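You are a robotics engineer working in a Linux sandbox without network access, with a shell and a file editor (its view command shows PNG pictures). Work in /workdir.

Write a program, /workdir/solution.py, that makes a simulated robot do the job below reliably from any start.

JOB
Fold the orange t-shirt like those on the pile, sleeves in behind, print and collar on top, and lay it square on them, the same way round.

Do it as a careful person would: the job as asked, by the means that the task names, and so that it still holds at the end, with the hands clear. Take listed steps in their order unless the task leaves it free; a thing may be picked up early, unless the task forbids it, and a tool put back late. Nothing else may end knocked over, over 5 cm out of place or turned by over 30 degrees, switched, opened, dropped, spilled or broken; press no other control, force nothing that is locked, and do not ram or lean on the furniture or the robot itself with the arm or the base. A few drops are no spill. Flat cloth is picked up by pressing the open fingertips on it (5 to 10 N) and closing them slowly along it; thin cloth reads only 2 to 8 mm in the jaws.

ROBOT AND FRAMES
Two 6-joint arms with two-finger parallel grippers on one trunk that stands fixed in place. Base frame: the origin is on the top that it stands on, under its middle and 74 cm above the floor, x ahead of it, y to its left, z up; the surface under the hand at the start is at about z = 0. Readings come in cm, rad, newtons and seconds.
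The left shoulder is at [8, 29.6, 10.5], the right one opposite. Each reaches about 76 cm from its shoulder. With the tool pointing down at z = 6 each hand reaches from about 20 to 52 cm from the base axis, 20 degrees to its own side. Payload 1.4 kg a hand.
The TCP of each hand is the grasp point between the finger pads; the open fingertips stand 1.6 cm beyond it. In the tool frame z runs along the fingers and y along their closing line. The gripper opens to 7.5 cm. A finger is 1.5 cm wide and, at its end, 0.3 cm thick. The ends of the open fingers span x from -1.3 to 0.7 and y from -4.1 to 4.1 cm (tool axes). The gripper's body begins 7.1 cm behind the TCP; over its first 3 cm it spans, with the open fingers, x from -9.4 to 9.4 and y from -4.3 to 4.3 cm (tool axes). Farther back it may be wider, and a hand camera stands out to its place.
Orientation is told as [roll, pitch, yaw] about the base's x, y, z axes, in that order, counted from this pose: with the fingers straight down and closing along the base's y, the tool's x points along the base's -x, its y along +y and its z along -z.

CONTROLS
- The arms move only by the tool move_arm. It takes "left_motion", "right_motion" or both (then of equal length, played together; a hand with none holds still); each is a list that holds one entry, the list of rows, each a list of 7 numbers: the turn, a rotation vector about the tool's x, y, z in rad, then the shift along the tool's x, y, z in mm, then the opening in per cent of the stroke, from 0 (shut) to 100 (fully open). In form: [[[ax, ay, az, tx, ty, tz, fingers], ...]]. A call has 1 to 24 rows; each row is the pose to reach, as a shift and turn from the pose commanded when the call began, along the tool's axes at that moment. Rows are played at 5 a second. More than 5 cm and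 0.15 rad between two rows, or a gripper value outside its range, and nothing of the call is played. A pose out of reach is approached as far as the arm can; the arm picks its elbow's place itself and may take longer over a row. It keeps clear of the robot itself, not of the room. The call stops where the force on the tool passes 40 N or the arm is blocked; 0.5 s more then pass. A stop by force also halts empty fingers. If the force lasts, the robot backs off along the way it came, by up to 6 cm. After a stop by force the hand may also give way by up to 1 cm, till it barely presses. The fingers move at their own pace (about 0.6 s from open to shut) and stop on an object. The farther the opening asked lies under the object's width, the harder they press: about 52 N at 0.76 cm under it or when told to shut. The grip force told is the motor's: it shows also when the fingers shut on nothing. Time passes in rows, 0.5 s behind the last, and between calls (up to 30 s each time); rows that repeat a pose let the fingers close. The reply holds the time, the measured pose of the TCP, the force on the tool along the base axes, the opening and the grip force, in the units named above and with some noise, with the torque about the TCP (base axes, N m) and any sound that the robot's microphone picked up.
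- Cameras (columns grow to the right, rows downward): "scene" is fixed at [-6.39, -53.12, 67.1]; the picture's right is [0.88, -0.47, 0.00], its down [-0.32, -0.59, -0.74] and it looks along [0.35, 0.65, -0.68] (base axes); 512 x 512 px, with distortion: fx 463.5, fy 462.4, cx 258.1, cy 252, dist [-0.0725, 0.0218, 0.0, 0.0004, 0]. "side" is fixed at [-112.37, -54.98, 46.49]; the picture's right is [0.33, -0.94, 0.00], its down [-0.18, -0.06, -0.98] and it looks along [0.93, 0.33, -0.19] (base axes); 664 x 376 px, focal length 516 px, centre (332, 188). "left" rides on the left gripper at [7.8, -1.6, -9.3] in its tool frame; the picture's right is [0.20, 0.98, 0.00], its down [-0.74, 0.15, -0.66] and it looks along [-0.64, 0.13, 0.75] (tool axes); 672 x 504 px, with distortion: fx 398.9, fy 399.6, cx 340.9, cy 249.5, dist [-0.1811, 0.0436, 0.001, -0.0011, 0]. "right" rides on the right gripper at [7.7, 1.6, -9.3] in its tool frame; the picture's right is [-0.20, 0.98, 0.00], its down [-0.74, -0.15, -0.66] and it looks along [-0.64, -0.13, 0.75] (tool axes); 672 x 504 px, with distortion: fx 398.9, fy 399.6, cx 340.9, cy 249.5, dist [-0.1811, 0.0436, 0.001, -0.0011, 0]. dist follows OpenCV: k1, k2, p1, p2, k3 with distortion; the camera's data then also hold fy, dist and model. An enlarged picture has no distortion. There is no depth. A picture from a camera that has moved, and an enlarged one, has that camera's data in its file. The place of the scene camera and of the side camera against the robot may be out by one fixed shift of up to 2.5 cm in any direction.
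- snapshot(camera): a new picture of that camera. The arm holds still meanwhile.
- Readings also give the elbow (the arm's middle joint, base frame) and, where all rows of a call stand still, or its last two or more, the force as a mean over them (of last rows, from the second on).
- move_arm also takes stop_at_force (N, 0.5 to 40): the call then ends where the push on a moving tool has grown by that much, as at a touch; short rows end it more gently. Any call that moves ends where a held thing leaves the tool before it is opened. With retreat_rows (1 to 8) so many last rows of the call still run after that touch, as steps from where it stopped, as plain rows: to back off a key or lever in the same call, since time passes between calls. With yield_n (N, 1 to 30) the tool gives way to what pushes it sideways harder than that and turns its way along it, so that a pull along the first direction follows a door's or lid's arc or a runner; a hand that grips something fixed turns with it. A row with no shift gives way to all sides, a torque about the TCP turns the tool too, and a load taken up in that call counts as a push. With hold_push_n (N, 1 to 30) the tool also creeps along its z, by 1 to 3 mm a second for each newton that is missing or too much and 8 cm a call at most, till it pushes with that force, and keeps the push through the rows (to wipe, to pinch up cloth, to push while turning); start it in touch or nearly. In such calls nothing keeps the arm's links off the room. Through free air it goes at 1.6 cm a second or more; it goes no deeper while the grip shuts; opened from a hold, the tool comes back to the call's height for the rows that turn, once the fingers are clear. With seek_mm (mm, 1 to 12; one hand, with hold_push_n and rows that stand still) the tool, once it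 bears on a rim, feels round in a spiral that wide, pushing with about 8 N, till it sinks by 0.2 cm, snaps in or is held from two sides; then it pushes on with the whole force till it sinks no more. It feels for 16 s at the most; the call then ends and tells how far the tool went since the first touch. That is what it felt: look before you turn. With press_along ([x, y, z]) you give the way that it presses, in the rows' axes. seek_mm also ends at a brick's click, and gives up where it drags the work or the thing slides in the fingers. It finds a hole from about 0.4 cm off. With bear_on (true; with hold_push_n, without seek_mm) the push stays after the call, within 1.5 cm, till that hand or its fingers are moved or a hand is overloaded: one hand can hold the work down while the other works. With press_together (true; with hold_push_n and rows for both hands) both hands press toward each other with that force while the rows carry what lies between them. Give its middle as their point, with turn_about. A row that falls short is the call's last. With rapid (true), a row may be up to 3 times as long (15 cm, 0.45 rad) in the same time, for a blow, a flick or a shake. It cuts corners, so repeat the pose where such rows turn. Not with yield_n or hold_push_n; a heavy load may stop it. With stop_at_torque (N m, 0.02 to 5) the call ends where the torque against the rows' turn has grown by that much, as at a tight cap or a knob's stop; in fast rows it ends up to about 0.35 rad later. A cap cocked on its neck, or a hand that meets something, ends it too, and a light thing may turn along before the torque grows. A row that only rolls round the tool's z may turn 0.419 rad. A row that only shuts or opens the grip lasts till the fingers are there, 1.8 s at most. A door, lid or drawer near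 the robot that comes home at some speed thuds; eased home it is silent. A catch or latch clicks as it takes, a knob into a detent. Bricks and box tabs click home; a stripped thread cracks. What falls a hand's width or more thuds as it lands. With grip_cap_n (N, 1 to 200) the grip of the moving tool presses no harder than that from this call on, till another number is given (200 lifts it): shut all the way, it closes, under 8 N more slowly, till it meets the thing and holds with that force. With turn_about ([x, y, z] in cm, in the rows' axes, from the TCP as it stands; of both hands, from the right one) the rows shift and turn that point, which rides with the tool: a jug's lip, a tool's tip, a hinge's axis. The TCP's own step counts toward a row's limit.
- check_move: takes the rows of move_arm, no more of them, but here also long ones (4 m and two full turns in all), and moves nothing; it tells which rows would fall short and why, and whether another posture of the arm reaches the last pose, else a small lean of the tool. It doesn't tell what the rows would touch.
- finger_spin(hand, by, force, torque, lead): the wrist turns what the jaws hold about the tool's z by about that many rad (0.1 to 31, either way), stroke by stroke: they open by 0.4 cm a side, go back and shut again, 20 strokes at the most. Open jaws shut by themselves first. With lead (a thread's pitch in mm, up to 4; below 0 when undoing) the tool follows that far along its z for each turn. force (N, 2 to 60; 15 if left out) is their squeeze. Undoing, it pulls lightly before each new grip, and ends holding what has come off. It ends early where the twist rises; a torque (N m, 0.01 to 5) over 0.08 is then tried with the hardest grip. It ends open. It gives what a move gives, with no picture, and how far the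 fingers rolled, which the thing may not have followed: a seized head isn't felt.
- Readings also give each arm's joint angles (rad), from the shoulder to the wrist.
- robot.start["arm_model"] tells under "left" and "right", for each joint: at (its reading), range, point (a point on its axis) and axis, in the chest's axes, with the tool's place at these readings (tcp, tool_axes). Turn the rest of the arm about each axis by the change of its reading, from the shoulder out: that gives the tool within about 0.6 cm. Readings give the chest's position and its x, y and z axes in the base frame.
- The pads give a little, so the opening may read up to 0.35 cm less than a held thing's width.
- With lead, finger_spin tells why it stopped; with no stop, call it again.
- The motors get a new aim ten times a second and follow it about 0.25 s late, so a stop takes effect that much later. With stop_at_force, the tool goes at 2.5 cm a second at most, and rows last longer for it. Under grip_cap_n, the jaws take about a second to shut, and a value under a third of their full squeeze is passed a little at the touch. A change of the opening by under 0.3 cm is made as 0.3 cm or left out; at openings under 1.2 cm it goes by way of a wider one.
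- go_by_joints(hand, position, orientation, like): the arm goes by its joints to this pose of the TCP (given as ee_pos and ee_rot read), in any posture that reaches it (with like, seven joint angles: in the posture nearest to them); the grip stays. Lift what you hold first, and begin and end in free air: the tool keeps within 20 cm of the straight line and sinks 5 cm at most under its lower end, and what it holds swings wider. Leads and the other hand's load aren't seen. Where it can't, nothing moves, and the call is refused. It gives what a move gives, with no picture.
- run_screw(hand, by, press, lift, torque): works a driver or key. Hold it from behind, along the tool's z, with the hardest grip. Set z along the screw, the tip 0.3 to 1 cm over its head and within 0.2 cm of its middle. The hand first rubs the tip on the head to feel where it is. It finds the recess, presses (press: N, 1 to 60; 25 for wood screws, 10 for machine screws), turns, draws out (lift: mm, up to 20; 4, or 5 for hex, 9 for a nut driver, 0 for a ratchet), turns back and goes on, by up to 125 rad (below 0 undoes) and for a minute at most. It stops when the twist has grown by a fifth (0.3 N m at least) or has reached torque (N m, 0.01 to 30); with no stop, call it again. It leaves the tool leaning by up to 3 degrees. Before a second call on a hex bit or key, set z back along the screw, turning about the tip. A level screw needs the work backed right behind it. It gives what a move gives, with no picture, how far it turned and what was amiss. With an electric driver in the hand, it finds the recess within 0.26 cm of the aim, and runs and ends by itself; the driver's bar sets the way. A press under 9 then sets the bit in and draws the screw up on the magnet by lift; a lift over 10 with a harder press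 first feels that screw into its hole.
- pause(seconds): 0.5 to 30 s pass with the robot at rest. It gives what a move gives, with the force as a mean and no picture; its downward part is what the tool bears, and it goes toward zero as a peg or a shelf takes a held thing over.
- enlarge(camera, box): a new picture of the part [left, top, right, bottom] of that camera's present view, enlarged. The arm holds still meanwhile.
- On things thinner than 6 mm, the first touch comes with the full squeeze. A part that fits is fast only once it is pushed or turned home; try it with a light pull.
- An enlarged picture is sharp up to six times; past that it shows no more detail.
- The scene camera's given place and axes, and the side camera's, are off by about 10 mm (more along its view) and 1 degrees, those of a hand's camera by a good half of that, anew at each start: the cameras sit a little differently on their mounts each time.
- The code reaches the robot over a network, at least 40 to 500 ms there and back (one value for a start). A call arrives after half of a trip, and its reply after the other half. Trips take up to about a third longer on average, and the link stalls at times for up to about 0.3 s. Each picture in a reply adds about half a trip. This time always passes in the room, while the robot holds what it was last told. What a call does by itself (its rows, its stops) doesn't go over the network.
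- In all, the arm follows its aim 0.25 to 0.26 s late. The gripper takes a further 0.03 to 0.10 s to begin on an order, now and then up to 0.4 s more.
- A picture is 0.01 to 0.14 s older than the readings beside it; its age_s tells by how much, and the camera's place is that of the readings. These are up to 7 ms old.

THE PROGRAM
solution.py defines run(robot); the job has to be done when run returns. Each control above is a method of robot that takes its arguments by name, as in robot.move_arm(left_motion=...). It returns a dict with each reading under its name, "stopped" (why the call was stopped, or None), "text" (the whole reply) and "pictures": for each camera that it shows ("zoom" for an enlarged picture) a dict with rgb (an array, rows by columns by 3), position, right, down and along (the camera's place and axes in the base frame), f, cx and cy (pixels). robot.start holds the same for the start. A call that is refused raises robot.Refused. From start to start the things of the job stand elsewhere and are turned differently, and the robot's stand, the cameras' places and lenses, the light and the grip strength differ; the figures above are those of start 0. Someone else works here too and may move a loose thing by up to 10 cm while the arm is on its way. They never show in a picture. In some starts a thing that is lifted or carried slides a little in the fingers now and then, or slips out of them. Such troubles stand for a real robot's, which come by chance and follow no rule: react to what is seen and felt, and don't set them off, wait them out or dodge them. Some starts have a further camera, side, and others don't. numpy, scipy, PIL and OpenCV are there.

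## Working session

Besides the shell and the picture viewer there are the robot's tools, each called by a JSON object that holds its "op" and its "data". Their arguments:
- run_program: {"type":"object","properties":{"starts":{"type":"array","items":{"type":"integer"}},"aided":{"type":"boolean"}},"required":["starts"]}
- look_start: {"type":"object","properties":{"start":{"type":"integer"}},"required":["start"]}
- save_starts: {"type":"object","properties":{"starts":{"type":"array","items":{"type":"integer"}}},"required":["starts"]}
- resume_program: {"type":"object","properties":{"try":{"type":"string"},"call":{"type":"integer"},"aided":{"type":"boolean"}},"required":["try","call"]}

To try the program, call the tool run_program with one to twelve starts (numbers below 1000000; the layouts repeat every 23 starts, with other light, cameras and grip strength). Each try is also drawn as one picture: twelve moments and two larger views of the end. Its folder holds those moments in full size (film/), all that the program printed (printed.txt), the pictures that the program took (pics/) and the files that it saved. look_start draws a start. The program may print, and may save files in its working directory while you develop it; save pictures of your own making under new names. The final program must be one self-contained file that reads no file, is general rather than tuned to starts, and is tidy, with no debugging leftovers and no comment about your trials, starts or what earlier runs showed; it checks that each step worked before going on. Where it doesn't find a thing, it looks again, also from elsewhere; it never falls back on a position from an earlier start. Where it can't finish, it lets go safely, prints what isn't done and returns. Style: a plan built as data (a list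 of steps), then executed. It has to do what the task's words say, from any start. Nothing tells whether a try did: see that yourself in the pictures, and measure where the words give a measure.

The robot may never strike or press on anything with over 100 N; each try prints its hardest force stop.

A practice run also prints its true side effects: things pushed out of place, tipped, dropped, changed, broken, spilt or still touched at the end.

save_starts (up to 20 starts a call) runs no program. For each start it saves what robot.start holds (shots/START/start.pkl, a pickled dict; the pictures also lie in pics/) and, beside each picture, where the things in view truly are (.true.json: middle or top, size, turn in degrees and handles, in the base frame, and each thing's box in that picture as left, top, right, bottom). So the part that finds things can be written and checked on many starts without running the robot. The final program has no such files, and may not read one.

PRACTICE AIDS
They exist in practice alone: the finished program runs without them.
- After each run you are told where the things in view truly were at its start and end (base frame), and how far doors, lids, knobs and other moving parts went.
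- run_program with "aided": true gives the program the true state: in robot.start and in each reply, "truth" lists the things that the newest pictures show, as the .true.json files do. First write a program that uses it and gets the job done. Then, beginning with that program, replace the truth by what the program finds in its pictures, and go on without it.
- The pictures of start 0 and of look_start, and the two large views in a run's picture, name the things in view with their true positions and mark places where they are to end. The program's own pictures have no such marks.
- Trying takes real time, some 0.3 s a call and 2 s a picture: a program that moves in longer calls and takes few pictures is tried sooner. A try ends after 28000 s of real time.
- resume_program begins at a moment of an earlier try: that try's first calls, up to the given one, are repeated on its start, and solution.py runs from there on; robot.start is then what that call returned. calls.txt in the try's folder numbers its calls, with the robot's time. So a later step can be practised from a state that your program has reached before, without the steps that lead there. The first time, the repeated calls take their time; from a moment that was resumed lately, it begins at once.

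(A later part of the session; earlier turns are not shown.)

View /workdir/v/m.png

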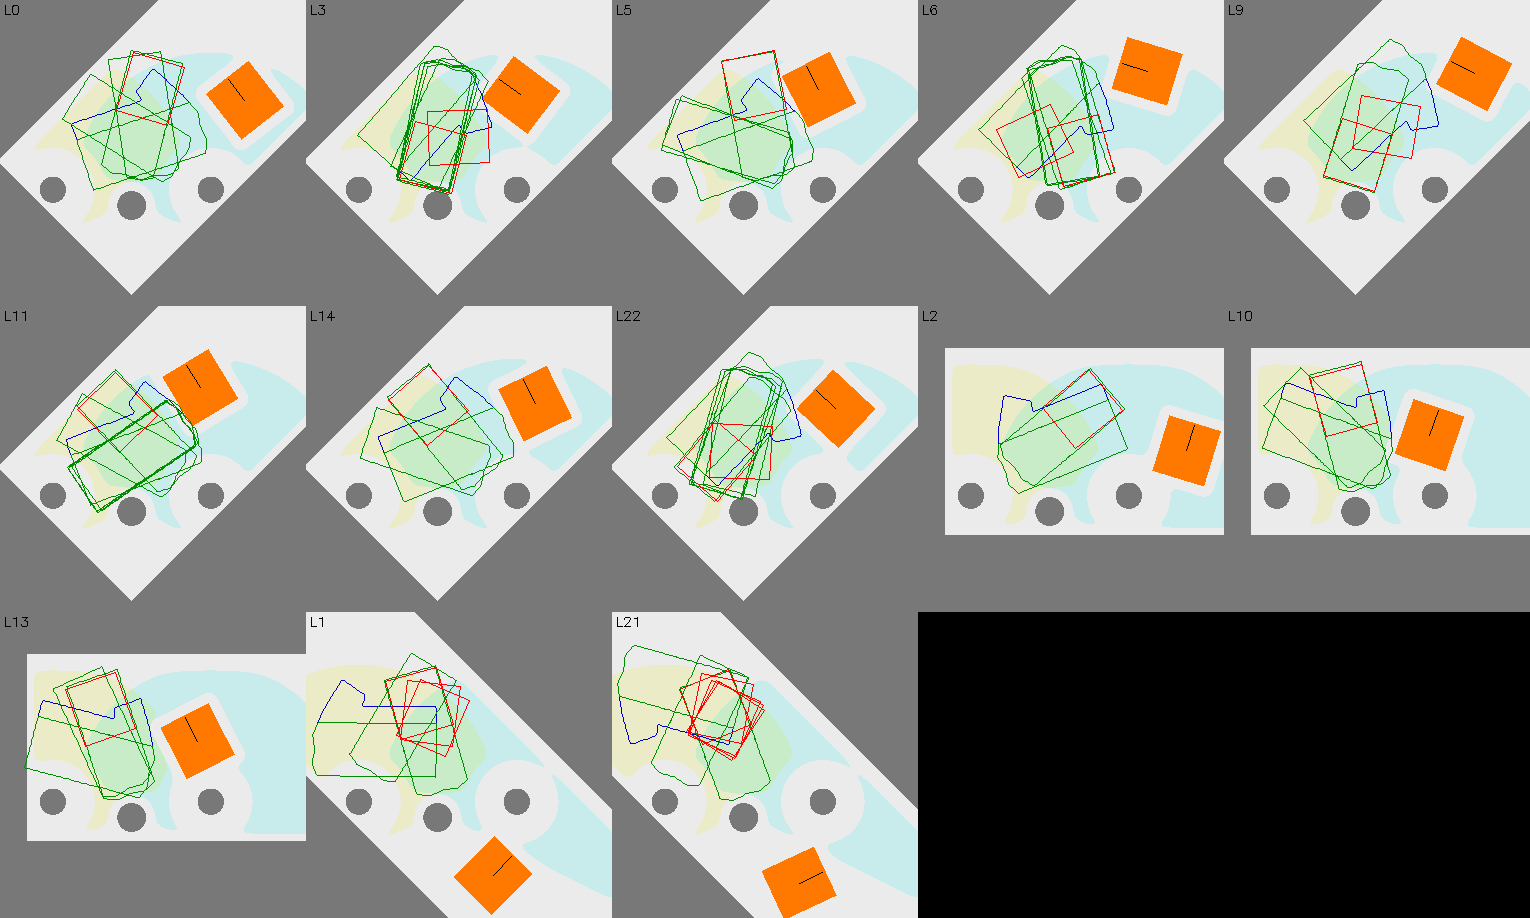

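```bash
cd /workdir && wc -l src/*.py && cat src/p7_grip.py
```

```text
    72 src/base0.py
     1 src/cfg.py
    74 src/dev.py
   146 src/dev2.py
    22 src/e1.py
    13 src/e10.py
    18 src/e11.py
    17 src/e12.py
    46 src/e13.py
    24 src/e14.py
    26 src/e15.py
    23 src/e16.py
    18 src/e17.py
    49 src/e2.py
    95 src/e3.py
   147 src/e4.py
   104 src/e5.py
    66 src/e6.py
    49 src/e7.py
    55 src/e8.py
    35 src/e9.py
    49 src/e_common.py
    78 src/kin0.py
    74 src/old_p3.py
   174 src/p1_body.py
   273 src/p2_motion.py
   115 src/p3_pictures.py
   135 src/p4_survey.py
   326 src/p5_eyes.py
   182 src/p6_shape.py
   245 src/p7_grip.py
   119 src/p8_moves.py
   103 src/p9_places.py
   276 src/pa_steps.py
    56 src/pb_plan.py
    57 src/x1.py
    66 src/x2.py
     3 src/x3.py
  3431 total


# ---------------------------------------------------------------- handling cloth

def stop(place, height, turn=0.0, lean=(0.0, 0.0), give=0.3, speed=15.0):
    """A point on the fingertips' path.

    The tool has turned about the vertical by `turn` and its fingers lean by the level vector `lean`.
    The hands may stray by about `give` cm together, and they get there at `speed` cm/s."""
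    return np.array([*place[:2], height, turn, *lean, give, speed])


def upright(axes):
    """The tool's axes with the fingers swung straight down."""
    swing = unit(np.cross(axes[:, 2], -UP) + 1e-9) * np.arccos(np.clip(-axes[2, 2], -1, 1))
    return Rotation.from_rotvec(swing).as_matrix() @ axes


class Route:
    """Joint angles that take one or both hands along paths of stops, clear of the room and each other."""

    def __init__(self, room, paths, starts, axes):
        self.room, self.hands, self.axes = room, list(paths), axes
        stops = np.stack([[stop(tip[:2], tip[2])] + list(paths[hand])
                          for hand in paths for tip in tip_of(hand, starts[hand])[:1]], 1)
        steps = np.diff(stops, axis=0)
        counts = np.maximum(np.linalg.norm(steps[..., :3], axis=-1) / 6, np.abs(steps[..., 3]) / 0.3).max(1).astype(int) + 1
        stages = np.array([start + step * (index + 1) / count
                           for start, step, count in zip(stops, steps, counts) for index in range(count)])
        self.aims, self.speeds = stages[..., :3], np.repeat(stops[1:, 0, 7], counts)
        self.give = np.minimum(stages[:, 0, 6:7], [99.0, 99.0, 1.5])
        leans = Rotation.from_rotvec(np.cross(at_height(stages[..., 4:6], 0.0), UP).reshape(-1, 3)).as_matrix()
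        self.wishes = leans.reshape(len(stages), -1, 3, 3) @ spin(2, stages[..., 3]) @ [axes[hand] for hand in paths]
        first = np.array([starts[hand] for hand in paths])
        yaws = np.unwrap(bearing(np.concatenate([stops[:1], stages])[..., :2] - [ARM_BASE[hand] for hand in paths]), axis=0)
        joints = np.tile(first, (len(stages), 1, 1))
        joints[..., 0] += yaws[1:] - yaws[0]
        joints[..., 5] = np.clip(joints[..., 5] + yaws[1:] - yaws[0] - stages[..., 3], -1.9, 1.9)
        joints = self.improve(first, joints)
        self.ways = {hand: joints[:, index] for index, hand in enumerate(paths)}
        position, _, leeway = self.measure(joints)
        ends = np.array([pose_of(hand, way[-1])[1] for hand, way in self.ways.items()])
        twists = Rotation.from_matrix(np.swapaxes(self.wishes[-1], 1, 2) @ ends).as_rotvec()[:, 2]
        self.cost = (self.misfits(joints) ** 2).sum(-1).mean() / 10 + 0.45 * (twists ** 2).sum() / self.give[-1, 0]
        self.possible = leeway.min() > -0.8 and np.abs(position).max() < 3.5

    def measure(self, joints):
        """For each stage: the misses in position and in turn, both weighted, and the leeways in cm."""
        tips, balls, turn, leeway = [], [], [], []
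        for index, hand in enumerate(self.hands):
            own = joints[..., index, :]
            tip, axes = tip_of(hand, own)
            tips.append(tip)
            balls.append(balls_of(hand, own, 1.0))
            turn += [3.0 * (axes - self.wishes[:, index])[..., 1], 2.0 * (axes - self.wishes[:, index])[..., 2]]
            leeway += [self.room.leeway(balls[-1]),
                       50 * (np.minimum(own - JOINT_LOW[hand] - [0, 0, 0.4, 0, 0, 0], JOINT_HIGH[hand] - own) - 0.07)]
        misses = [tip - self.aims[:, index] for index, tip in enumerate(tips)]
        position = [miss / self.give for miss in misses]
        if len(tips) == 2:
            span = np.linalg.norm(self.aims[:, 0] - self.aims[:, 1], axis=-1)
            position += [(misses[0] - misses[1]) / self.give,
                         (np.linalg.norm(tips[0] - tips[1], axis=-1) - span)[..., None] / 0.2]
            leeway += [gaps(own, RADII, other, RADII) - 2.0 for own, other in (balls, balls[::-1])]
        return [np.concatenate(part, -1) for part in (position, turn, leeway)]

    def misfits(self, joints):
        position, turn, leeway = self.measure(joints)
        return np.concatenate([position, turn, 2.0 * soft_excess(0.7 - leeway, 0.6)], -1)

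    def improve(self, first, joints):
        """Damped Gauss-Newton steps on the misfits and on the joints' motion from stage to stage."""
        count, size = len(joints), first.size
        probes = 1e-4 * np.eye(size + 1, size, -1).reshape(-1, 1, *first.shape)
        weights = np.tile(4.0 * TRAVEL_WEIGHTS, len(first))
        motion = np.kron(np.eye(count) - np.eye(count, k=-1), np.diag(weights))
        for damping in np.geomspace(10, 300, 28):
            misfits = self.misfits(joints + probes)
            slopes = np.swapaxes(misfits[1:] - misfits[0], 0, 1) / 1e-4
            moved = (np.diff(joints, axis=0, prepend=first[None]).reshape(count, size) * weights).ravel()
            matrix = linalg.block_diag(*(slopes @ np.swapaxes(slopes, 1, 2) + damping * np.eye(size)))
            step = np.linalg.solve(matrix + motion.T @ motion, (slopes @ misfits[0][..., None]).ravel() + moved @ motion)
            step = step.reshape(joints.shape)
            joints = joints - step / np.maximum(np.abs(step).max(-1, keepdims=True) * np.sqrt(damping), 1)
        return joints


class Grip:
    """A pinch at the cloth's edge that takes in `bite` cm of it, the path to take it along, and the way to leave it."""

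    def __init__(self, edge, inward, path=(), away=(0.0, 0.0), bite=2.8, slack=0.3, opening=4.0, height=0.0, tilt=0.0, advance=0.35):
        self.inward, self.path, self.away = unit(inward), path, np.array(away)
        self.slack, self.opening, self.height, self.tilt = slack, opening, height, tilt
        self.advance = advance * opening * (height < 1.0)
        self.point, self.widest = edge + (bite - opening / 2) * self.inward, None

    def postures(self, hand, room, half_turn):
        """Ways to set both fingertips down, as joint angles high, low, down and shut, with their costs."""
        turns, leans = (values.ravel() for values in np.meshgrid(np.linspace(-1, 1, 5), np.radians(np.arange(-48, 49, 4))))
        yaws = bearing(self.inward) + turns * self.slack + (half_turn - 0.5) * np.pi
        axes = (spin(2, yaws) @ spin(0, (1 - 2 * half_turn) * self.tilt) @ spin(1, leans) @ TOOL_DOWN)[:, None]
        tips = at_height(self.point + np.outer([0, 0, self.advance], self.inward), self.height + np.array([4.0, 0, 0]))
        joints, slack = joints_for(hand, tips - FINGER_BEYOND * axes[..., 2], axes)
        fingers = self.point + np.outer([-0.5, 0.5], self.opening * self.inward)
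        good = (slack.min(1) > 0.07) & (self.height > 1.0 or room.clearance(fingers).min() > 1.5)
        joints = np.clip([[2.2, -1.2, 0], *np.eye(3)] @ joints[good], JOINT_LOW[hand] + 0.07, JOINT_HIGH[hand] - 0.07)
        crowding = room.crowding(balls_of(hand, joints[:, ::2], self.opening)).max(-1, initial=0)
        path = np.array([stop(self.point, 0.0)] + self.path)
        yaws = np.unwrap(bearing(path[:, :2] - ARM_BASE[hand]))
        rolls = joints[:, 2, 5:] + yaws - yaws[0] - path[:, 3]
        cost = (2.0 * leans[good] ** 2 + 0.4 * turns[good] ** 2 + 1.5 * crowding
                + (0.05 * rolls ** 2 + 2.0 * np.maximum(np.abs(rolls) - 1.6, 0) ** 2).max(1, initial=0))
        best = [index for index in np.argsort(cost) if crowding[index] < 0.8][:50]
        return joints[best], cost[best]


def pinch_choices(room, grips):
    """For grips given by hand, the best postures for each way round of the tools, as (cost, postures by hand)."""
    for pair in itertools.product(*([grip.postures(hand, room, half) for half in (0, 1)] for hand, grip in grips.items())):
        ways, costs = zip(*pair)
        cost = costs[0]
        if len(grips) == 2:
            first, second = (balls_of(hand, way[:, ::2], grips[hand].opening) for hand, way in zip(grips, ways))
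            crowding = arms_crowding(first[:, None], second[None], 4.0).max(-1, initial=0)
            cost = np.where(crowding < 4.0, costs[0][:, None] + costs[1] + 0.15 * crowding, np.inf)
        if np.isfinite(cost).any():
            picks = np.unravel_index(cost.argmin(), cost.shape)
            yield cost.min(), {hand: way[pick] for hand, way, pick in zip(grips, ways, picks)}


class Move:
    """The best way to take one of several sets of grips, each given by hand, along their paths."""

    def __init__(self, room, options, tries=5):
        choices = sorted(((cost, postures, grips) for grips in options for cost, postures in pinch_choices(room, grips)),
                         key=lambda choice: choice[0])
        self.cost = np.inf
        for cost, postures, grips in choices[:tries]:
            if cost > (self.cost + choices[0][0]) / 2 - 0.15:
                break
            route = Route(room, {hand: grip.path for hand, grip in grips.items()},
                          {hand: way[3] + (way[1] - way[2]) / 2 for hand, way in postures.items()},
                          {hand: upright(pose_of(hand, way[3])[1]) for hand, way in postures.items()})
            if route.possible and cost + route.cost < self.cost:
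                self.cost, self.grips, self.postures, self.route = cost + route.cost, grips, postures, route
        if not np.isfinite(self.cost):
            raise Failure("the arms do not reach or have no room for the move")


def possible(room, options):
    """The move for some sets of grips, if there is one."""
    try:
        return Move(room, options)
    except Failure:
        return None


PINCH_FORCE, EMPTY_WIDTH, TAUT_LAG = 4.0, 0.08, 3.0


def pinch(arms, move):
    """Press the open fingertips on the cloth, close them slowly along it and lift them a little."""
    grips, ways = move.grips, move.postures

    def pressing(hand, joints, force):
        return joints + push_offset(hand, joints, -force * UP)

    arms.travel({hand: ways[hand][0] if hand in grips else
                 arms.parking(hand, balls_of(other, np.concatenate([ways[other], move.route.ways[other]])), RADII + 4.0)
                 for hand, other in OTHER.items()}, {hand: grip.opening for hand, grip in grips.items()})
    arms.play({hand: [way[1]] for hand, way in ways.items()})
    arms.trim(grips)
    arms.play({hand: [way[2], pressing(hand, way[2], PINCH_FORCE)] for hand, way in ways.items()}, 8.0)
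    arms.play({hand: [pressing(hand, way[3], PINCH_FORCE + 2)] for hand, way in ways.items()},
              openings=dict.fromkeys(grips, 0.0), rows=7)
    arms.play({hand: [way[3], way[3] + (way[1] - way[2]) / 2] for hand, way in ways.items()})
    if min(arms.width(hand) for hand in grips) < EMPTY_WIDTH:
        raise Failure("a pinch took no cloth")


def go_along(arms, paths, axes):
    """Take hands along paths from where they are, with their turns counted from some axes."""
    route = Route(arms.room, paths, arms.joints, axes)
    arms.play(route.ways, route.speeds)


def go_taut(arms, move, widest):
    """Go to the paths' second stops, part the hands till the cloth holds them back, and go on at that span."""
    paths = np.array([grip.path for grip in move.grips.values()])
    middle, axes = paths[..., :3].mean(0), move.route.axes

    def apart(pose):
        return np.linalg.norm(pose("left")[0] - pose("right")[0])

    def go(stops, spans):
        paths[:, stops, :3] = middle[stops] + np.reshape(spans, (-1, 1)) / 2 * unit(paths[:, stops, :3] - middle[stops])
        go_along(arms, dict(zip(move.grips, paths[:, stops])), axes)

    span = min(apart(arms.pose) + 5.0, widest)
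    go([0, 1], [span - 4.0, span])
    axes = {hand: spin(2, paths[0, 1, 3]) @ axes[hand] for hand in axes}
    paths[..., 3] = 0.0
    while span < widest and span - apart(arms.measured) < TAUT_LAG:
        span = min(apart(arms.measured) + TAUT_LAG + 2.0, widest)
        go([1], span)
    go(slice(2, None), apart(arms.measured) + np.r_[np.full(paths.shape[1] - 4, 1.0), 0.3, -0.3])


def release(arms, ways):
    """Open the fingers a little and draw them out of the cloth: backward, along a level way for each hand, and then up."""
    with contextlib.suppress(Failure):
        arms.play({}, openings=dict.fromkeys(ways, 2.5))
    paths = {}
    for hand, way in ways.items():
        tip, axes = arms.pose(hand)
        out = tip + 4.0 * unit(at_height(3.0 * way, 0.0) - axes[:, 2])
        paths[hand] = [stop(place, place[2], give=give, speed=12) for place, give in ((out, 0.5), (out + 5 * UP, 2.0))]
    with contextlib.suppress(Failure):
        go_along(arms, paths, {hand: arms.pose(hand)[1] for hand in ways})


def perform(arms, move):
    """Make a move, and tell where the hands let go."""
    pinch(arms, move)
    widest = next(iter(move.grips.values())).widest
    if widest:
        go_taut(arms, move, widest)
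    else:
        arms.play(move.route.ways, move.route.speeds)
    places = np.array([arms.measured(hand)[0][:2] for hand in move.grips])
    release(arms, {hand: grip.away for hand, grip in move.grips.items()})
    return places


def let_go(arms, place):
    """Lower whatever is held up onto a free place of the table, and take the hands off it."""
    tips = {hand: arms.pose(hand)[0] for hand in HANDS if arms.opening[hand] < STROKE - 0.5}
    if any(tip[2] > 10 and EMPTY_WIDTH < arms.width(hand) < 2.0 for hand, tip in tips.items()):
        middle, paths = np.mean(list(tips.values()), 0), {}
        for hand, tip in tips.items():
            goal = at_height(place, 0.0) + 13.0 * unit(tip - middle + 1e-6 * UP)
            paths[hand] = [stop(goal, tip[2], give=4), stop(goal, 8.0, give=4)]
        go_along(arms, paths, {hand: upright(arms.pose(hand)[1]) for hand in tips})
    if tips:
        release(arms, dict.fromkeys(tips, np.zeros(2)))
```

```bash
cd /workdir && cat src/p8_moves.py src/p9_places.py
```

```text
# ---------------------------------------------------------------- the moves of folding
# Each gives sets of grips to choose from. The side that is folded first is the one at positive "out".

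BITE = 2.8
FOLD_LINE_MIDDLE, FOLD_LINE_SPAN, FOLD_LINE_DROPS = 22.3, 40.5, (26.0, 36.5)


def either_way(grips):
    return [dict(zip(hands, grips)) for hands in (HANDS, HANDS[::-1])]


def end_grip(shirt, end, height=0.0):
    return Grip(end, shirt.inward(end), bite=3.2, slack=0.8, opening=4.5, height=height)


def fold_line_grips(shirt, side, width):
    """Pairs of grips at the hem and the shoulder of a side, each with whether both lie on its fold line."""
    corner, (out, up) = side_ends(shirt, side)[0], side.axes

    def ridge(edge, inward):
        return Grip(shirt.nearest(edge) + 2.5 * inward, -out, bite=2.0, slack=0.5, advance=0.02)

    shoulder = ridge(side.on_table([width / 2 + 0.8, 44.4]), -up)
    hem = [corner - distance * out for distance in (HEM_CORNER[0] - width / 2, 13.0)]
    if all(np.linalg.norm(shirt.nearest(point) - point) < 0.6 + 0.2 * np.linalg.norm(point - corner) for point in hem):
        yield (ridge(hem[0], up), shoulder), True
    yield (Grip(corner, shirt.inward(corner) + up, bite=3.0, slack=0.7), shoulder), False


def lay_out(grips, goal, drops, span=0.0, widest=None):
    """Hang cloth up by one or two grips, given by hand, and lay it down toward a line.

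    Under each grip it hangs down by one of the drops; two hands draw it taut, to the widest span at most."""
    points, top = [grip.point for grip in grips.values()], max(drops)
    turn = wrap(goal.collar - bearing(points[-1] - points[0])) if span else 0.0
    grips = {hand: copy.copy(grip) for hand, grip in grips.items()}
    for grip, up, drop in zip(grips.values(), (-span / 2, span / 2), drops):
        grip.widest = widest
        grip.path = [stop(grip.point, 12 + 6 * grip.height, give=3, speed=18)] + [
            stop(goal.on_table([out, up]), z, turn, lean * goal.axes[0], give, speed) for out, z, lean, give, speed in (
                (6 - drop, top + 7, 0, 5, 25), (-5.5 - drop, top + 3.5, -0.2, 2.0, 15),
                (-2 - min(drop, 0.68 * top), 0.68 * top, -0.3, 1.5, 18),
                (-4.5, 9, -0.5, 1.0, 20), (-1.2, 4, -0.7, 1.0, 13), (-1.2, 1.5, -0.8, 0.7, 12))]
    return [grips]


def folding(edge, inward, start, goal, land, splay=0.0):
    """The grip that folds cloth over: the part in the air hangs straight down, and the pinch ends as its mirror image."""
    back, top = unit(start - goal), (np.linalg.norm(start - goal) + land) / 2
    turn, behind = -2 * wrap(bearing(inward) - bearing(-back)), inward - 2 * (inward @ back) * back
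    return Grip(edge, inward, [stop(start, 2.5, speed=10),
                               stop(start - 0.85 * top * back, 0.85 * top, 0.35 * turn, splay, 0.9, 16),
                               stop(start - 1.15 * top * back, 0.85 * top, 0.65 * turn, splay + 0.2 * behind, 0.5, 12),
                               stop(goal, land, turn, splay + 0.45 * behind, 0.3, 12)], -behind)


def side_fold(shape, folds, corners):
    """Take the hem corner and the sleeve's end of the side that is still out, draw it smooth and fold it in."""
    def grip(corner, smooth, shift, slant, aside):
        held = mirrored(smooth) + [0, aside] + BITE * heading(slant)
        return folding(corner + aside * shape.axes[1], heading(slant) @ shape.axes,
                       shape.on_table(held), shape.on_table(mirrored(held) + shift), 1.3)

    hems = [grip(corners[0], HEM_CORNER - [0.3, -0.3], [-1.2 - 2 * folds[0], -0.4], slant, 3.0 * (0.8 - slant))
            for slant in (0.15, 0.7)]
    sleeves = [grip(corners[1], SLEEVE_END - [1.0, 0.7], [-2.2 - 2 * folds[1], 0.6], slant, 0.0) for slant in (0.1, -0.6)]
    return [option for grips in itertools.product(hems, sleeves) for option in either_way(grips)]


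def half_fold(strip, length, corners):
    """Take a strip's shoulders and lay them on its hem."""
    def grip(corner, sign, slant):
        way = -np.array([sign * np.sin(slant), np.cos(slant)])
        edge = strip.on_shirt(corner) + 3.0 * (0.8 - slant) * np.array([-0.92 * sign, 0.4])
        held = edge + BITE * way
        return folding(strip.on_table(edge), way @ strip.axes, strip.on_table(held),
                       strip.on_table([held[0] + 0.6 * sign, length - held[1] - 1.5]), 2.0, -0.4 * sign * strip.axes[0])

    choices = [[grip(corner, sign, slant) for slant in (0.2, 0.75)] for corner, sign in zip(corners, (-1, 1))]
    return [option for grips in itertools.product(*choices) for option in either_way(grips)]


def folded(strip, length=LENGTH):
    """The axes of the packet that a strip becomes: from the middle of its fold, out to its left."""
    return Placement(strip.on_table([0, length / 2]), strip.collar + np.pi, -1)


def drag(shape, handles, goal, height=0.0):
    """Slide flat cloth to another place by handles: points of its rim, with the way into the cloth."""
    turn, grips = wrap(goal.collar - shape.collar), []
    middle, bite = handles[:, :2].mean(0), 4.2 if height else BITE
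    for handle in handles:
        inward, path = unit(handle[2:]), []
        for share, z in ((0.15, 1.8), (0.55, 2.0), (0.95, 1.8), (1.0, 0.6)):
            between = Placement((1 - share) * shape.on_table(middle) + share * goal.on_table(middle),
                                shape.collar + share * turn, shape.sense)
            path.append(stop(between.on_table(handle[:2] + (1.5 if height else 2.2) * inward - middle), height + z, share * turn, speed=10))
        grips.append(Grip(shape.on_table(handle[:2]), inward @ shape.axes, path, -inward @ goal.axes, bite, 0.5, bite + 1.2, height))
    return either_way(grips)


def delivery(packet, corners, goal, top):
    """Take both layers of a packet near its open corners, hang it up and lay it down fold first."""
    turn, grips = wrap(goal.collar - packet.collar), {}
    for hand, corner in zip(HANDS, corners):
        inward = unit(np.array([-SIDE[hand], -0.2]))
        (out, hang), splay = packet.on_shirt(corner) + 3.0 * inward, -0.4 * SIDE[hand]
        path = [stop(packet.on_table([out, share * hang]), z, 0, [splay, lean] @ packet.axes, give, 12)
                for share, z, lean, give in ((0.9, 0.4 * hang, 0, 1), (0.6, 0.85 * hang, 0.2, 2), (0.4, hang + 5, 0.3, 4))]
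        halfway = Placement((packet.on_table([0, 0.4 * hang]) + goal.origin) / 2, packet.collar + turn / 2, packet.sense)
        path.append(stop(halfway.on_table([out, 0]), top + hang + 4, turn / 2, [splay, 0.3] @ halfway.axes, 6, 16))
        path += [stop(goal.on_table([out, up]), top + z, turn, [splay, lean] @ goal.axes, give, speed)
                 for up, z, lean, give, speed in (
                     (0, hang + 3, 0.3, 2, 16), (2.5, hang - 1, 0.3, 0.6, 7), (0.55 * hang, 0.65 * hang, 0.2, 0.6, 10),
                     (0.85 * hang, 0.35 * hang, 0, 0.6, 10), (hang, 3.0, 0, 0.6, 8), (hang - 0.3, 1.5, 0, 0.6, 8))]
        grips[hand] = Grip(corner, inward @ packet.axes, path, -inward @ goal.axes, 3.8, 0.3, 5.2, 0.3, 0.12)
    return [grips]


# ---------------------------------------------------------------- choosing where to work
# The costs take one placement or many at once.

def placements(cost, random, near=None, count=4):
    """Placements that cost little and differ from each other, as (cost, placement), the best first."""
    def placed(poses):
        return Placement(poses[..., :2], poses[..., 2], poses[..., 3])

    if near:
        poses = random.normal([*near.on_table([0, 15]), near.collar, near.sense], [12, 12, 0.8, 0], (4000, 4))
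        poses[:, :2] -= 15 * heading(poses[:, 2])
    else:
        poses = np.c_[random.uniform([-5, -45, -np.pi], [65, 45, np.pi], (8000, 3)), random.choice([-1, 1], 8000)]
    costs, share = cost(placed(poses)), len(poses) // 40
    for spread in (3.0, 2.0, 1.0):
        more = np.repeat(poses[np.argsort(costs)[:share]], 8, 0)
        more += spread * random.normal(size=more.shape) * [1, 1, 0.04, 0]
        poses, costs, share = np.r_[poses, more], np.r_[costs, cost(placed(more))], 2 * share // 3
    for _ in range(count):
        best = poses[costs.argmin()]
        yield costs.min(), placed(best)
        costs = costs + 999 * (np.linalg.norm((poses - best) * [1, 1, 25, 9], axis=1) < 4.0)


def pair_awkwardness(room, first, second, heights=0.0):
    """The awkwardness of two tracks, with each given to the hand that suits it."""
    return np.minimum(room.awkwardness(first, second, heights), room.awkwardness(second, first, heights))


def lay_out_cost(room, goal, hands, span, drop):
    """For laying out cloth that hangs `drop` cm down from one or two hands."""
    heights = np.array([drop + 1, drop / 2, 3])
    tracks = {hand: goal.on_table([[-drop, up], [-drop / 2, up], [0, up]]) for hand, up in zip(hands, (-span / 2, span / 2))}
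    covered = goal.on_table(np.concatenate([box(np.clip(span, 16, 34), -drop, 0), box(span + 6, -4, 1)])[:, ::-1])
    if len(hands) == 2:
        return room.overlap(covered) + room.awkwardness(**tracks, heights=heights)
    return room.overlap(covered) + room.strain(hands[0], tracks[hands[0]], heights).sum(-1)


def packet_cost(room, packet, width):
    """For taking a packet near its open corners."""
    grips = np.array([[width / 2, PACKET_HOLD], [width / 2 - 3, 8.0]])
    return (room.awkwardness(packet.on_table(grips), packet.on_table(mirrored(grips)), [0, 22])
            + 30.0 * soft_excess(np.abs(wrap(packet.collar - room.pile.collar)) - 1.2, 0.15) ** 2)


def strip_cost(room, strip, width):
    """For the half fold and for the grip after it."""
    track = np.array([[width / 2 - 1.5, up] for up in (LENGTH - 2, LENGTH / 2, 1.5)])
    return (pair_awkwardness(room, strip.on_table(track), strip.on_table(mirrored(track)), [0, 20, 0.3])
            + np.sqrt(1 + packet_cost(room, folded(strip), width)))


def half_open(width):
    """Points on and in the shirt with its first side folded in."""
    return np.concatenate([np.minimum(PATTERN[::4], [width / 2, 99]), box(14, 6, 40) - [3, 0]])


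def free_tracks(shape, width):
    """The tracks of the hem corner and of the sleeve's end when the second side is folded in."""
    return [shape.on_table(mirrored([corner, [width / 2, up]])) for corner, up in ((HEM_CORNER, 2), (SLEEVE_END, 42))]


def spread_cost(room, shape, width, hands):
    """For laying the shirt out by hem and shoulder, held in these hands, folding its other side and turning its collar to the robot."""
    tracks = (shape.on_table([[out + width / 2, up] for out in (-4 - drop, -26, -10, 0)])
              for up, drop in zip((2, 42), FOLD_LINE_DROPS))
    return (room.awkwardness(**dict(zip(hands, tracks)), heights=[39, 25, 13, 2])
            + 1.5 * room.awkwardness(**dict(zip(hands, free_tracks(shape, width))))
            + room.overlap(shape.on_table(half_open(width))) + 3.0 * np.abs(wrap(shape.collar - np.pi)))


def drags(room, shape, handles, cost, random, care):
    """Places that cost less, to which flat cloth can be drawn without pushing any of it, as (handles, goal)."""
    def total(goal, pair):
        start, end = np.broadcast_arrays(shape.on_table(handles[:, :2]), goal.on_table(handles[:, :2]))
        way = np.linalg.norm(end - start, axis=-1)
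        pulled = np.maximum(*(((end - start) * unit((start + end)[..., [index], :] - start - end + 1e-9)).sum(-1)
                              for index in pair))
        pushed = np.delete(np.maximum(0.85 * way - pulled, 0), pair, -1)
        tracks = (np.stack([start[..., index, :], end[..., index, :]], -2) for index in pair)
        return cost(goal) + pair_awkwardness(room, *tracks, [0, 2]) + care * (pushed ** 2).sum(-1) + 0.1 * way.max(-1)

    pairs = sorted(itertools.combinations(range(len(handles)), 2),
                   key=lambda pair: pair_awkwardness(room, *shape.on_table(handles[list(pair), :2])[:, None]))
    found = [(value, handles[list(pair)], goal) for pair in pairs[:14]
             for value, goal in placements(lambda goal: total(goal, pair), random, shape)]
    return [entry[1:] for entry in sorted(found, key=lambda entry: entry[0])[:12]]


def square_on(pile, size):
    return Placement(pile.centre - size[1] / 2 * pile.axes[1], pile.collar, -1)


def landing(pile, size):
    """The packet's axes on the pile, or as near to it as both arms reach."""
    goal = square_on(pile, size)
    for hand, (up, reach) in itertools.product(HANDS, ((2.0, 76.5), (size[1] - 5, 78.5))):
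        way = goal.on_table([SIDE[hand] * (size[0] / 2 - 3), up]) - ARM_BASE[hand]
        goal.origin -= max(np.linalg.norm(way) - reach, 0) * unit(way)
    return goal
```

```bash
cd /workdir && cat src/pa_steps.py src/pb_plan.py
```

```text
# ---------------------------------------------------------------- the steps
# A step proposes moves, the best first. Each is given as its sets of grips, the points that the
# shirt should cover after it, and what is known of the job once it has been made.

class Job:
    """The robot, and what is known of the room and the shirt."""

    def __init__(self, robot):
        self.room = Room()
        self.arms = Arms(robot, self.room)
        self.eyes = Eyes(robot, self.arms)
        self.random = np.random.default_rng(0)
        self.free_place, self.last_held = np.array([25.0, 0.0]), np.array([[25.0, 0.0]])
        self.shirt = self.form = self.shape = self.width = self.places = self.hands = self.packet = None
        self.untangled, self.laid, self.side_on_top, self.height, self.balked = 0, 0, False, 0.4, []

    def explore(self):
        middle = survey(self.arms, self.eyes)
        self.find_pile_again()
        self.width = self.room.pile.size[0] - 0.3
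        places = sorted(((*place, hands) for hands in (HANDS, HANDS[::-1]) for place in placements(
            lambda shape: spread_cost(self.room, shape, self.width, hands), self.random)), key=lambda place: place[0])
        self.places, self.hands = [place for place in places if place[0] < places[0][0] + 16.0], places[0][2]
        self.free_place = places[0][1].on_table([-3, LENGTH / 2])
        self.look(ring(middle, 16.0))

    def views_of_pile(self):
        pile = self.room.pile
        return self.eyes.look_around(nearest_hand(pile.centre), ring(pile.centre, 19.0), 3, 46.0, 0.7)

    def find_pile_again(self, beside=None):
        pile = self.room.pile
        self.room.pile = find_pile(self.views_of_pile(), Grid(pile.centre, 28, 0.25), pile.top, beside) or pile

    def look(self, expected):
        """See how the shirt lies: where it is expected, else anywhere on the table, else on the pile."""
        for points in () if self.packet else (expected, ring(self.free_place, 36.0)):
            with contextlib.suppress(Failure):
                self.shirt = self.eyes.outline(points, self.height)
                return
        pile = self.room.pile
        self.shirt = Outline(self.views_of_pile(), Grid(pile.centre, 32, 0.25), None, pile.top + 0.5)

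    def attempt(self, proposals):
        """Make the first move that is possible and look at the outcome; tell whether there was one."""
        for options, covered, known in proposals:
            move = possible(self.room, options)
            if move and not any(sum(np.linalg.norm(grip.point - point) < 3.0 for point in self.balked) > 1
                                for grip in move.grips.values()):
                break
        else:
            return False
        try:
            self.last_held = perform(self.arms, move)
            vars(self).update(known, balked=[])
        except Failure as failure:
            print(f"A move had to be broken off: {failure}.")
            self.balked = self.balked[-6:] + [grip.point for grip in move.grips.values()]
            with contextlib.suppress(Failure):
                let_go(self.arms, self.free_place)
            covered = self.shirt.rim[::25]
        self.look(covered)
        return True


def string_out(job):
    """Draw the shirt out by one of its ends."""
    shirt, room = job.shirt, job.room
    ends = sorted((point for _, point in shirt.corners()[:7]),
                  key=lambda point: job.random.normal() - np.linalg.norm(point - shirt.centre)
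                  - 0.3 * np.linalg.norm(point - job.last_held, axis=1).min())
    height = room.pile.top if shirt.height > room.pile.top else 0.0
    for end in room.pile.centre + job.random.uniform(-5.0, 5.0, (3, 2)) @ room.pile.axes if height else ends:
        for hand in sorted(HANDS, key=lambda hand: room.strain(hand, end)):
            def cost(goal):
                return (lay_out_cost(room, goal, [hand], 0.0, 48.0)
                        + pair_awkwardness(room, goal.on_table([[2, 0], [-3, 0]]), goal.on_table([[-49, 4], [-49, -4]])))

            for _, goal in placements(cost, job.random, count=2):
                yield lay_out({hand: end_grip(shirt, end, height)}, goal, [45.0]), goal.on_table(box(18, -52, 4)[:, ::-1])


def stretch(job):
    """Lay the shirt out by two points of its rim that lie far apart, so that what hung down can be taken next.

    That leads to its sleeves' ends and then to a diagonal, whose sleeve should be in the hand that suits the work place."""
    room, shirt = job.room, job.shirt
    corners = [(angle, point, np.linalg.norm(point - job.last_held, axis=1).min() < 8.0) for angle, point in shirt.corners()[:7]]
    choices, short = [], 20.0 < np.linalg.norm(np.ptp(job.last_held, axis=0)) < 48.0
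    for first, second in itertools.permutations(corners, 2):
        ends, span = dict(zip(job.hands, (first[1], second[1]))), np.linalg.norm(first[1] - second[1])
        if span > 22 and room.awkwardness(ends["left"][None], ends["right"][None]) < 40:
            choices.append((span + 4.0 * (min(first[0], 1.3) + min(second[0], 1.3)) + 1.5 * job.random.normal()
                            + second[2] * (-15.0 if first[2] else 4.0) - 18.0 * short * (first[2] or second[2]), span, ends))
    for _, span, ends in sorted(choices, key=lambda choice: -choice[0])[:6]:
        span = np.clip(span + 3.0, 42.0, 51.0)

        def cost(goal):
            far = (goal.on_table([[-1, sign * span / 2], [-31, sign * 12]]) for sign in (-1, 1))
            return lay_out_cost(room, goal, job.hands, span, 35.0) + 0.7 * room.awkwardness(**dict(zip(job.hands, far)))

        for _, goal in placements(cost, job.random, count=2):
            yield (lay_out({hand: end_grip(shirt, end) for hand, end in ends.items()}, goal, [34.5, 34.5], span, 56.0),
                   goal.on_table(box(52, -38, 4)[:, ::-1]))


def lay_by_side(job, side):
    """Lay the shirt out at a work place by the hem and the shoulder of one side, which folds that side in.

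    The side falls onto the shirt's upper face if the shirt is turned over on the way."""
    for grips, on_line in fold_line_grips(job.shirt, side, job.width):
        for _, goal, hands in sorted(job.places, key=lambda place: place[0] + 3.0 * (place[1].sense == side.sense)):
            line = Placement(goal.on_table([job.width / 2, FOLD_LINE_MIDDLE]), goal.collar, goal.sense)
            yield (lay_out(dict(zip(hands, grips)), line, FOLD_LINE_DROPS, FOLD_LINE_SPAN, 44.5 if on_line else 49.0),
                   goal.on_table(half_open(job.width)), {"side_on_top": on_line and goal.sense != side.sense})


def fetch(job, pair):
    """Draw the shirt over the table till the hands can take it at a point of its hem and one of its shoulder."""
    room, shirt = job.room, job.shirt
    shape = Placement(shirt.centre, 0.0, 1)
    rim = [point for _, point in shirt.corners()[:4]]
    while len(rim) < 9:
        rim.append(shirt.rim[np.linalg.norm(shirt.rim[:, None] - rim, axis=-1).min(1).argmax()])
    handles = np.array([[*shape.on_shirt(point), *shape.axes @ shirt.inward(point)] for point in rim])

    def cost(goal):
        ends = [goal.on_table(shape.on_shirt(point) + 2.0 * heading(np.arange(3) * 2.1)) for point in pair]
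        return (np.min([room.awkwardness(**dict(zip(hands, ends))) for hands in {place[2] for place in job.places}], 0)
                + room.overlap(goal.on_table(handles[:, :2])))

    for held, goal in drags(room, shape, handles, cost, job.random, 0.3):
        if cost(goal) < 0.5 * cost(shape):
            yield drag(shape, held, goal), goal.on_table(1.1 * handles[:, :2])


UNTANGLING = [string_out] * 2 + [stretch] * 7


def spread(job):
    """Untangle the shirt till one of its sides lies open, and lay it out by that."""
    if job.packet:
        job.packet = None
        job.look(ring(job.room.pile.centre, 24.0))
    loose = {"height": 0.4, "side_on_top": False}
    if job.shirt.height > job.room.pile.top:
        yield from ((*proposal, {**loose, "laid": 0, "untangled": 1}) for proposal in string_out(job))
        return
    sides = open_sides(job.shirt) if job.laid < 8 else []
    for _, side in sides:
        for options, covered, known in lay_by_side(job, side):
            yield options, covered, {**loose, **known, "laid": job.laid + 1, "untangled": 2}
    for score, side in sides:
        if score > 0.68:
            for proposal in fetch(job, [grip.point for grip in next(fold_line_grips(job.shirt, side, job.width))[0]]):
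                yield *proposal, {**loose, "laid": job.laid + 4}
    first = job.untangled if job.shirt.area > 550 or job.untangled < 3 else 0
    for index in (first % len(UNTANGLING), 2 * (UNTANGLING[first % len(UNTANGLING)] is string_out)):
        for proposal in UNTANGLING[index](job):
            yield *proposal, {**loose, "laid": 0, "untangled": index + 1}


def here_or_elsewhere(job, next_move, easy, covered, handles, cost, care):
    """The next move where the cloth lies, or first a slide by two of some handles to where it comes more easily."""
    room, form, handles = job.room, job.form, np.array(handles, float)
    handles[:, :2] = [form.shape.on_shirt(job.shirt.nearest(point)) for point in form.shape.on_table(handles[:, :2])]

    def effort(place):
        move = possible(room, next_move(Form(place, form.size, place.on_table(form.shape.on_shirt(np.array(form.handles)))))[0])
        return move.cost if move else np.inf

    def way(place, other):
        return np.linalg.norm(place.on_table(handles[:, :2]) - other.on_table(handles[:, :2]), axis=-1).mean(-1)

    def overlap(place):
        return room.overlap(place.on_table(covered))

    least, target = effort(form.shape) - 0.6, None
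    for _, place in placements(lambda place: cost(place) + overlap(place) + 0.25 * way(place, form.shape), job.random, form.shape, 24):
        if least < easy:
            break
        value = effort(place) + 0.1 * overlap(place)
        if value < least:
            least, target = value, place
    if target:
        for pair, goal in drags(room, form.shape, handles, lambda goal: 3.0 * way(goal, target) + overlap(goal), job.random, care):
            if way(goal, target) < 0.85 * way(form.shape, target):
                yield drag(form.shape, pair, goal), goal.on_table(covered + 0.15 * (covered - covered.mean(0))), {"shape": goal}
    yield next_move(form)


def fold_side(job):
    def fold(form):
        lines = job.width / 2 + 0.5 * (job.width / 2 - form.size)
        return side_fold(form.shape, lines, form.handles), form.shape.on_table(box(25, -2, 49)), {"laid": 0}

    handles = [[job.width / 2, 4, -1, 0], [job.width / 2, 39, -1, 0], [0, 0, 0, 1], [-11, 0, 0, 1],
               [-16.5, 12, 1, 0], [-9, 45.5, 0.4, -1], [-19, 40.5, 0.5, -0.9]]
    return here_or_elsewhere(job, fold, 2.6, half_open(job.width), handles,
                             lambda goal: pair_awkwardness(job.room, *free_tracks(goal, job.width)), 2.0)


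def fold_in_half(job):
    width, length = job.form.size

    def fold(strip):
        packet = folded(strip.shape, length)
        return (half_fold(strip.shape, length, strip.handles), packet.on_table(box(27, -3, 27)),
                {"shape": packet, "height": 1.3, "untangled": 0})

    handles = [[sign * width / 2, up, -sign, 0] for up in (4, length - 7) for sign in (-1, 1)]
    return here_or_elsewhere(job, fold, 2.0, box(width, 0, length), handles, lambda goal: strip_cost(job.room, goal, width), 1.0)


def deliver(job):
    packet, size = job.form.shape, job.form.size
    job.find_pile_again(Pile(packet.on_table([0, size[1] / 2]), packet.collar, size, 2.0))
    pile = job.room.pile
    known = {"packet": (size, packet.on_shirt(job.shirt.emblem()) * [-1, 1] - [0, size[1] / 2])}

    def carry(form):
        return delivery(form.shape, form.handles, landing(pile, size), pile.top), None, known

    handles = [[sign * size[0] / 2, up, -sign, way] for up, way in ((0, 1), (PACKET_HOLD, 0)) for sign in (-1, 1)]
    return here_or_elsewhere(job, carry, 3.0, box(size[0], 0, size[1]), handles,
                             lambda goal: packet_cost(job.room, goal, size[0]), 1.0)


def square_up(job):
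    """Pull the packet by the one point of its rim that brings all its corners nearest to the pile's."""
    packet, size, pile = job.form.shape, job.form.size, job.room.pile
    goal, middle, gyration = square_on(pile, size), np.array([0, size[1] / 2]), 0.4 * size.mean()
    wanted = np.r_[goal.on_table(middle) - packet.on_table(middle), gyration * wrap(goal.collar - packet.collar)]
    pulls = []
    for out, up, *inward in NUDGE_HANDLES:
        handle = size * [out, up]
        lever = (handle - middle) @ packet.axes / gyration
        effect = np.array([[1, 0], [0, 1], [-lever[1], lever[0]]])
        ways = heading(bearing(-np.array(inward) @ packet.axes) + np.array([-0.6, 0.6])).T
        shares, left_over = optimize.nnls(effect @ ways, wanted)
        pulls.append((left_over, np.r_[handle, inward], effect @ ways @ shares))
    for left_over, handle, motion in sorted(pulls, key=lambda pull: pull[0]):
        if left_over < 0.8 * np.linalg.norm(wanted):
            collar = packet.collar + motion[2] / gyration
            moved = Placement(packet.on_table(middle) + motion[:2] - middle[1] * heading(collar), collar, packet.sense)
            yield drag(packet, handle[None], moved, pile.top), None, {}


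NUDGE_HANDLES = [(sign * out, up, -sign * across, along) for sign in (-1, 1) for out, up, across, along in (
    (0.0, 0.0, 0, 1), (0.25, 0.0, 0, 1), (0.48, 0.02, 1, 1), (0.5, 0.3, 1, 0), (0.5, 0.5, 1, 0), (0.5, 0.8, 1, -0.3))]


def is_half_open(job):
    return as_half_open(job.shirt, job.width) if job.side_on_top else None


def is_strip(job):
    return as_strip(job.shirt, job.shape, job.width)


def is_packet(job):
    return None if job.shirt.height > job.room.pile.top else as_packet(job.shirt, job.shape, job.room.pile.size + [0.5, 0.7])


def is_stacked(job):
    return as_stacked(job.shirt, job.room.pile, *job.packet) if job.packet else None


def is_square(job):
    form, pile = is_stacked(job), job.room.pile
    if not form:
        return None
    misses = form.handles - square_on(pile, form.size).on_table(CORNERS * form.size)
    return form if np.abs(misses @ pile.axes.T).max() < 1.8 else None


# ---------------------------------------------------------------- the plan

Step = collections.namedtuple("Step", "name propose check tries")
PLAN = [
    Step("spread the shirt on its face and fold one side in", spread, is_half_open, 40),
    Step("fold its other side in", fold_side, is_strip, 4),
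    Step("fold its collar over onto its hem", fold_in_half, is_packet, 6),
    Step("lay it on the pile", deliver, is_stacked, 6),
    Step("set it square on the pile", square_up, is_square, 4),
]
MOST_MOVES = 60


def execute(job, plan):
    """Work through the plan, yielding how many of its steps are done.

    After each move the shirt is looked at, and the work goes on from the last step whose outcome holds."""
    done = tries = 0
    for _ in range(MOST_MOVES):
        before = done
        if tries < plan[done].tries and job.attempt(plan[done].propose(job)):
            while done < len(plan) and holds(job, plan[done]):
                done += 1
            while 0 < done <= before and not holds(job, plan[done - 1]):
                done -= 1
        elif 0 < done < len(plan) - 1:
            done, job.laid = 0, 99
        else:
            raise Failure("no move is left to try")
        tries = tries + 1 if done == before else 0
        yield done
        if done == len(plan):
            return
    raise Failure("too many moves did not work")


def holds(job, step):
    form = step.check(job)
    if form:
        job.form, job.shape = form, form.shape
    return bool(form)


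def run(robot):
    job, done = Job(robot), 0
    try:
        job.explore()
        for done in execute(job, PLAN):
            pass
        print("The shirt is folded and lies square on the pile.")
    except (Failure, robot.Refused) as failure:
        with contextlib.suppress(Failure, robot.Refused):
            let_go(job.arms, job.free_place)
        print(f"Stopped, as {failure}. Not done: {'; '.join(step.name for step in PLAN[done:])}.")
```

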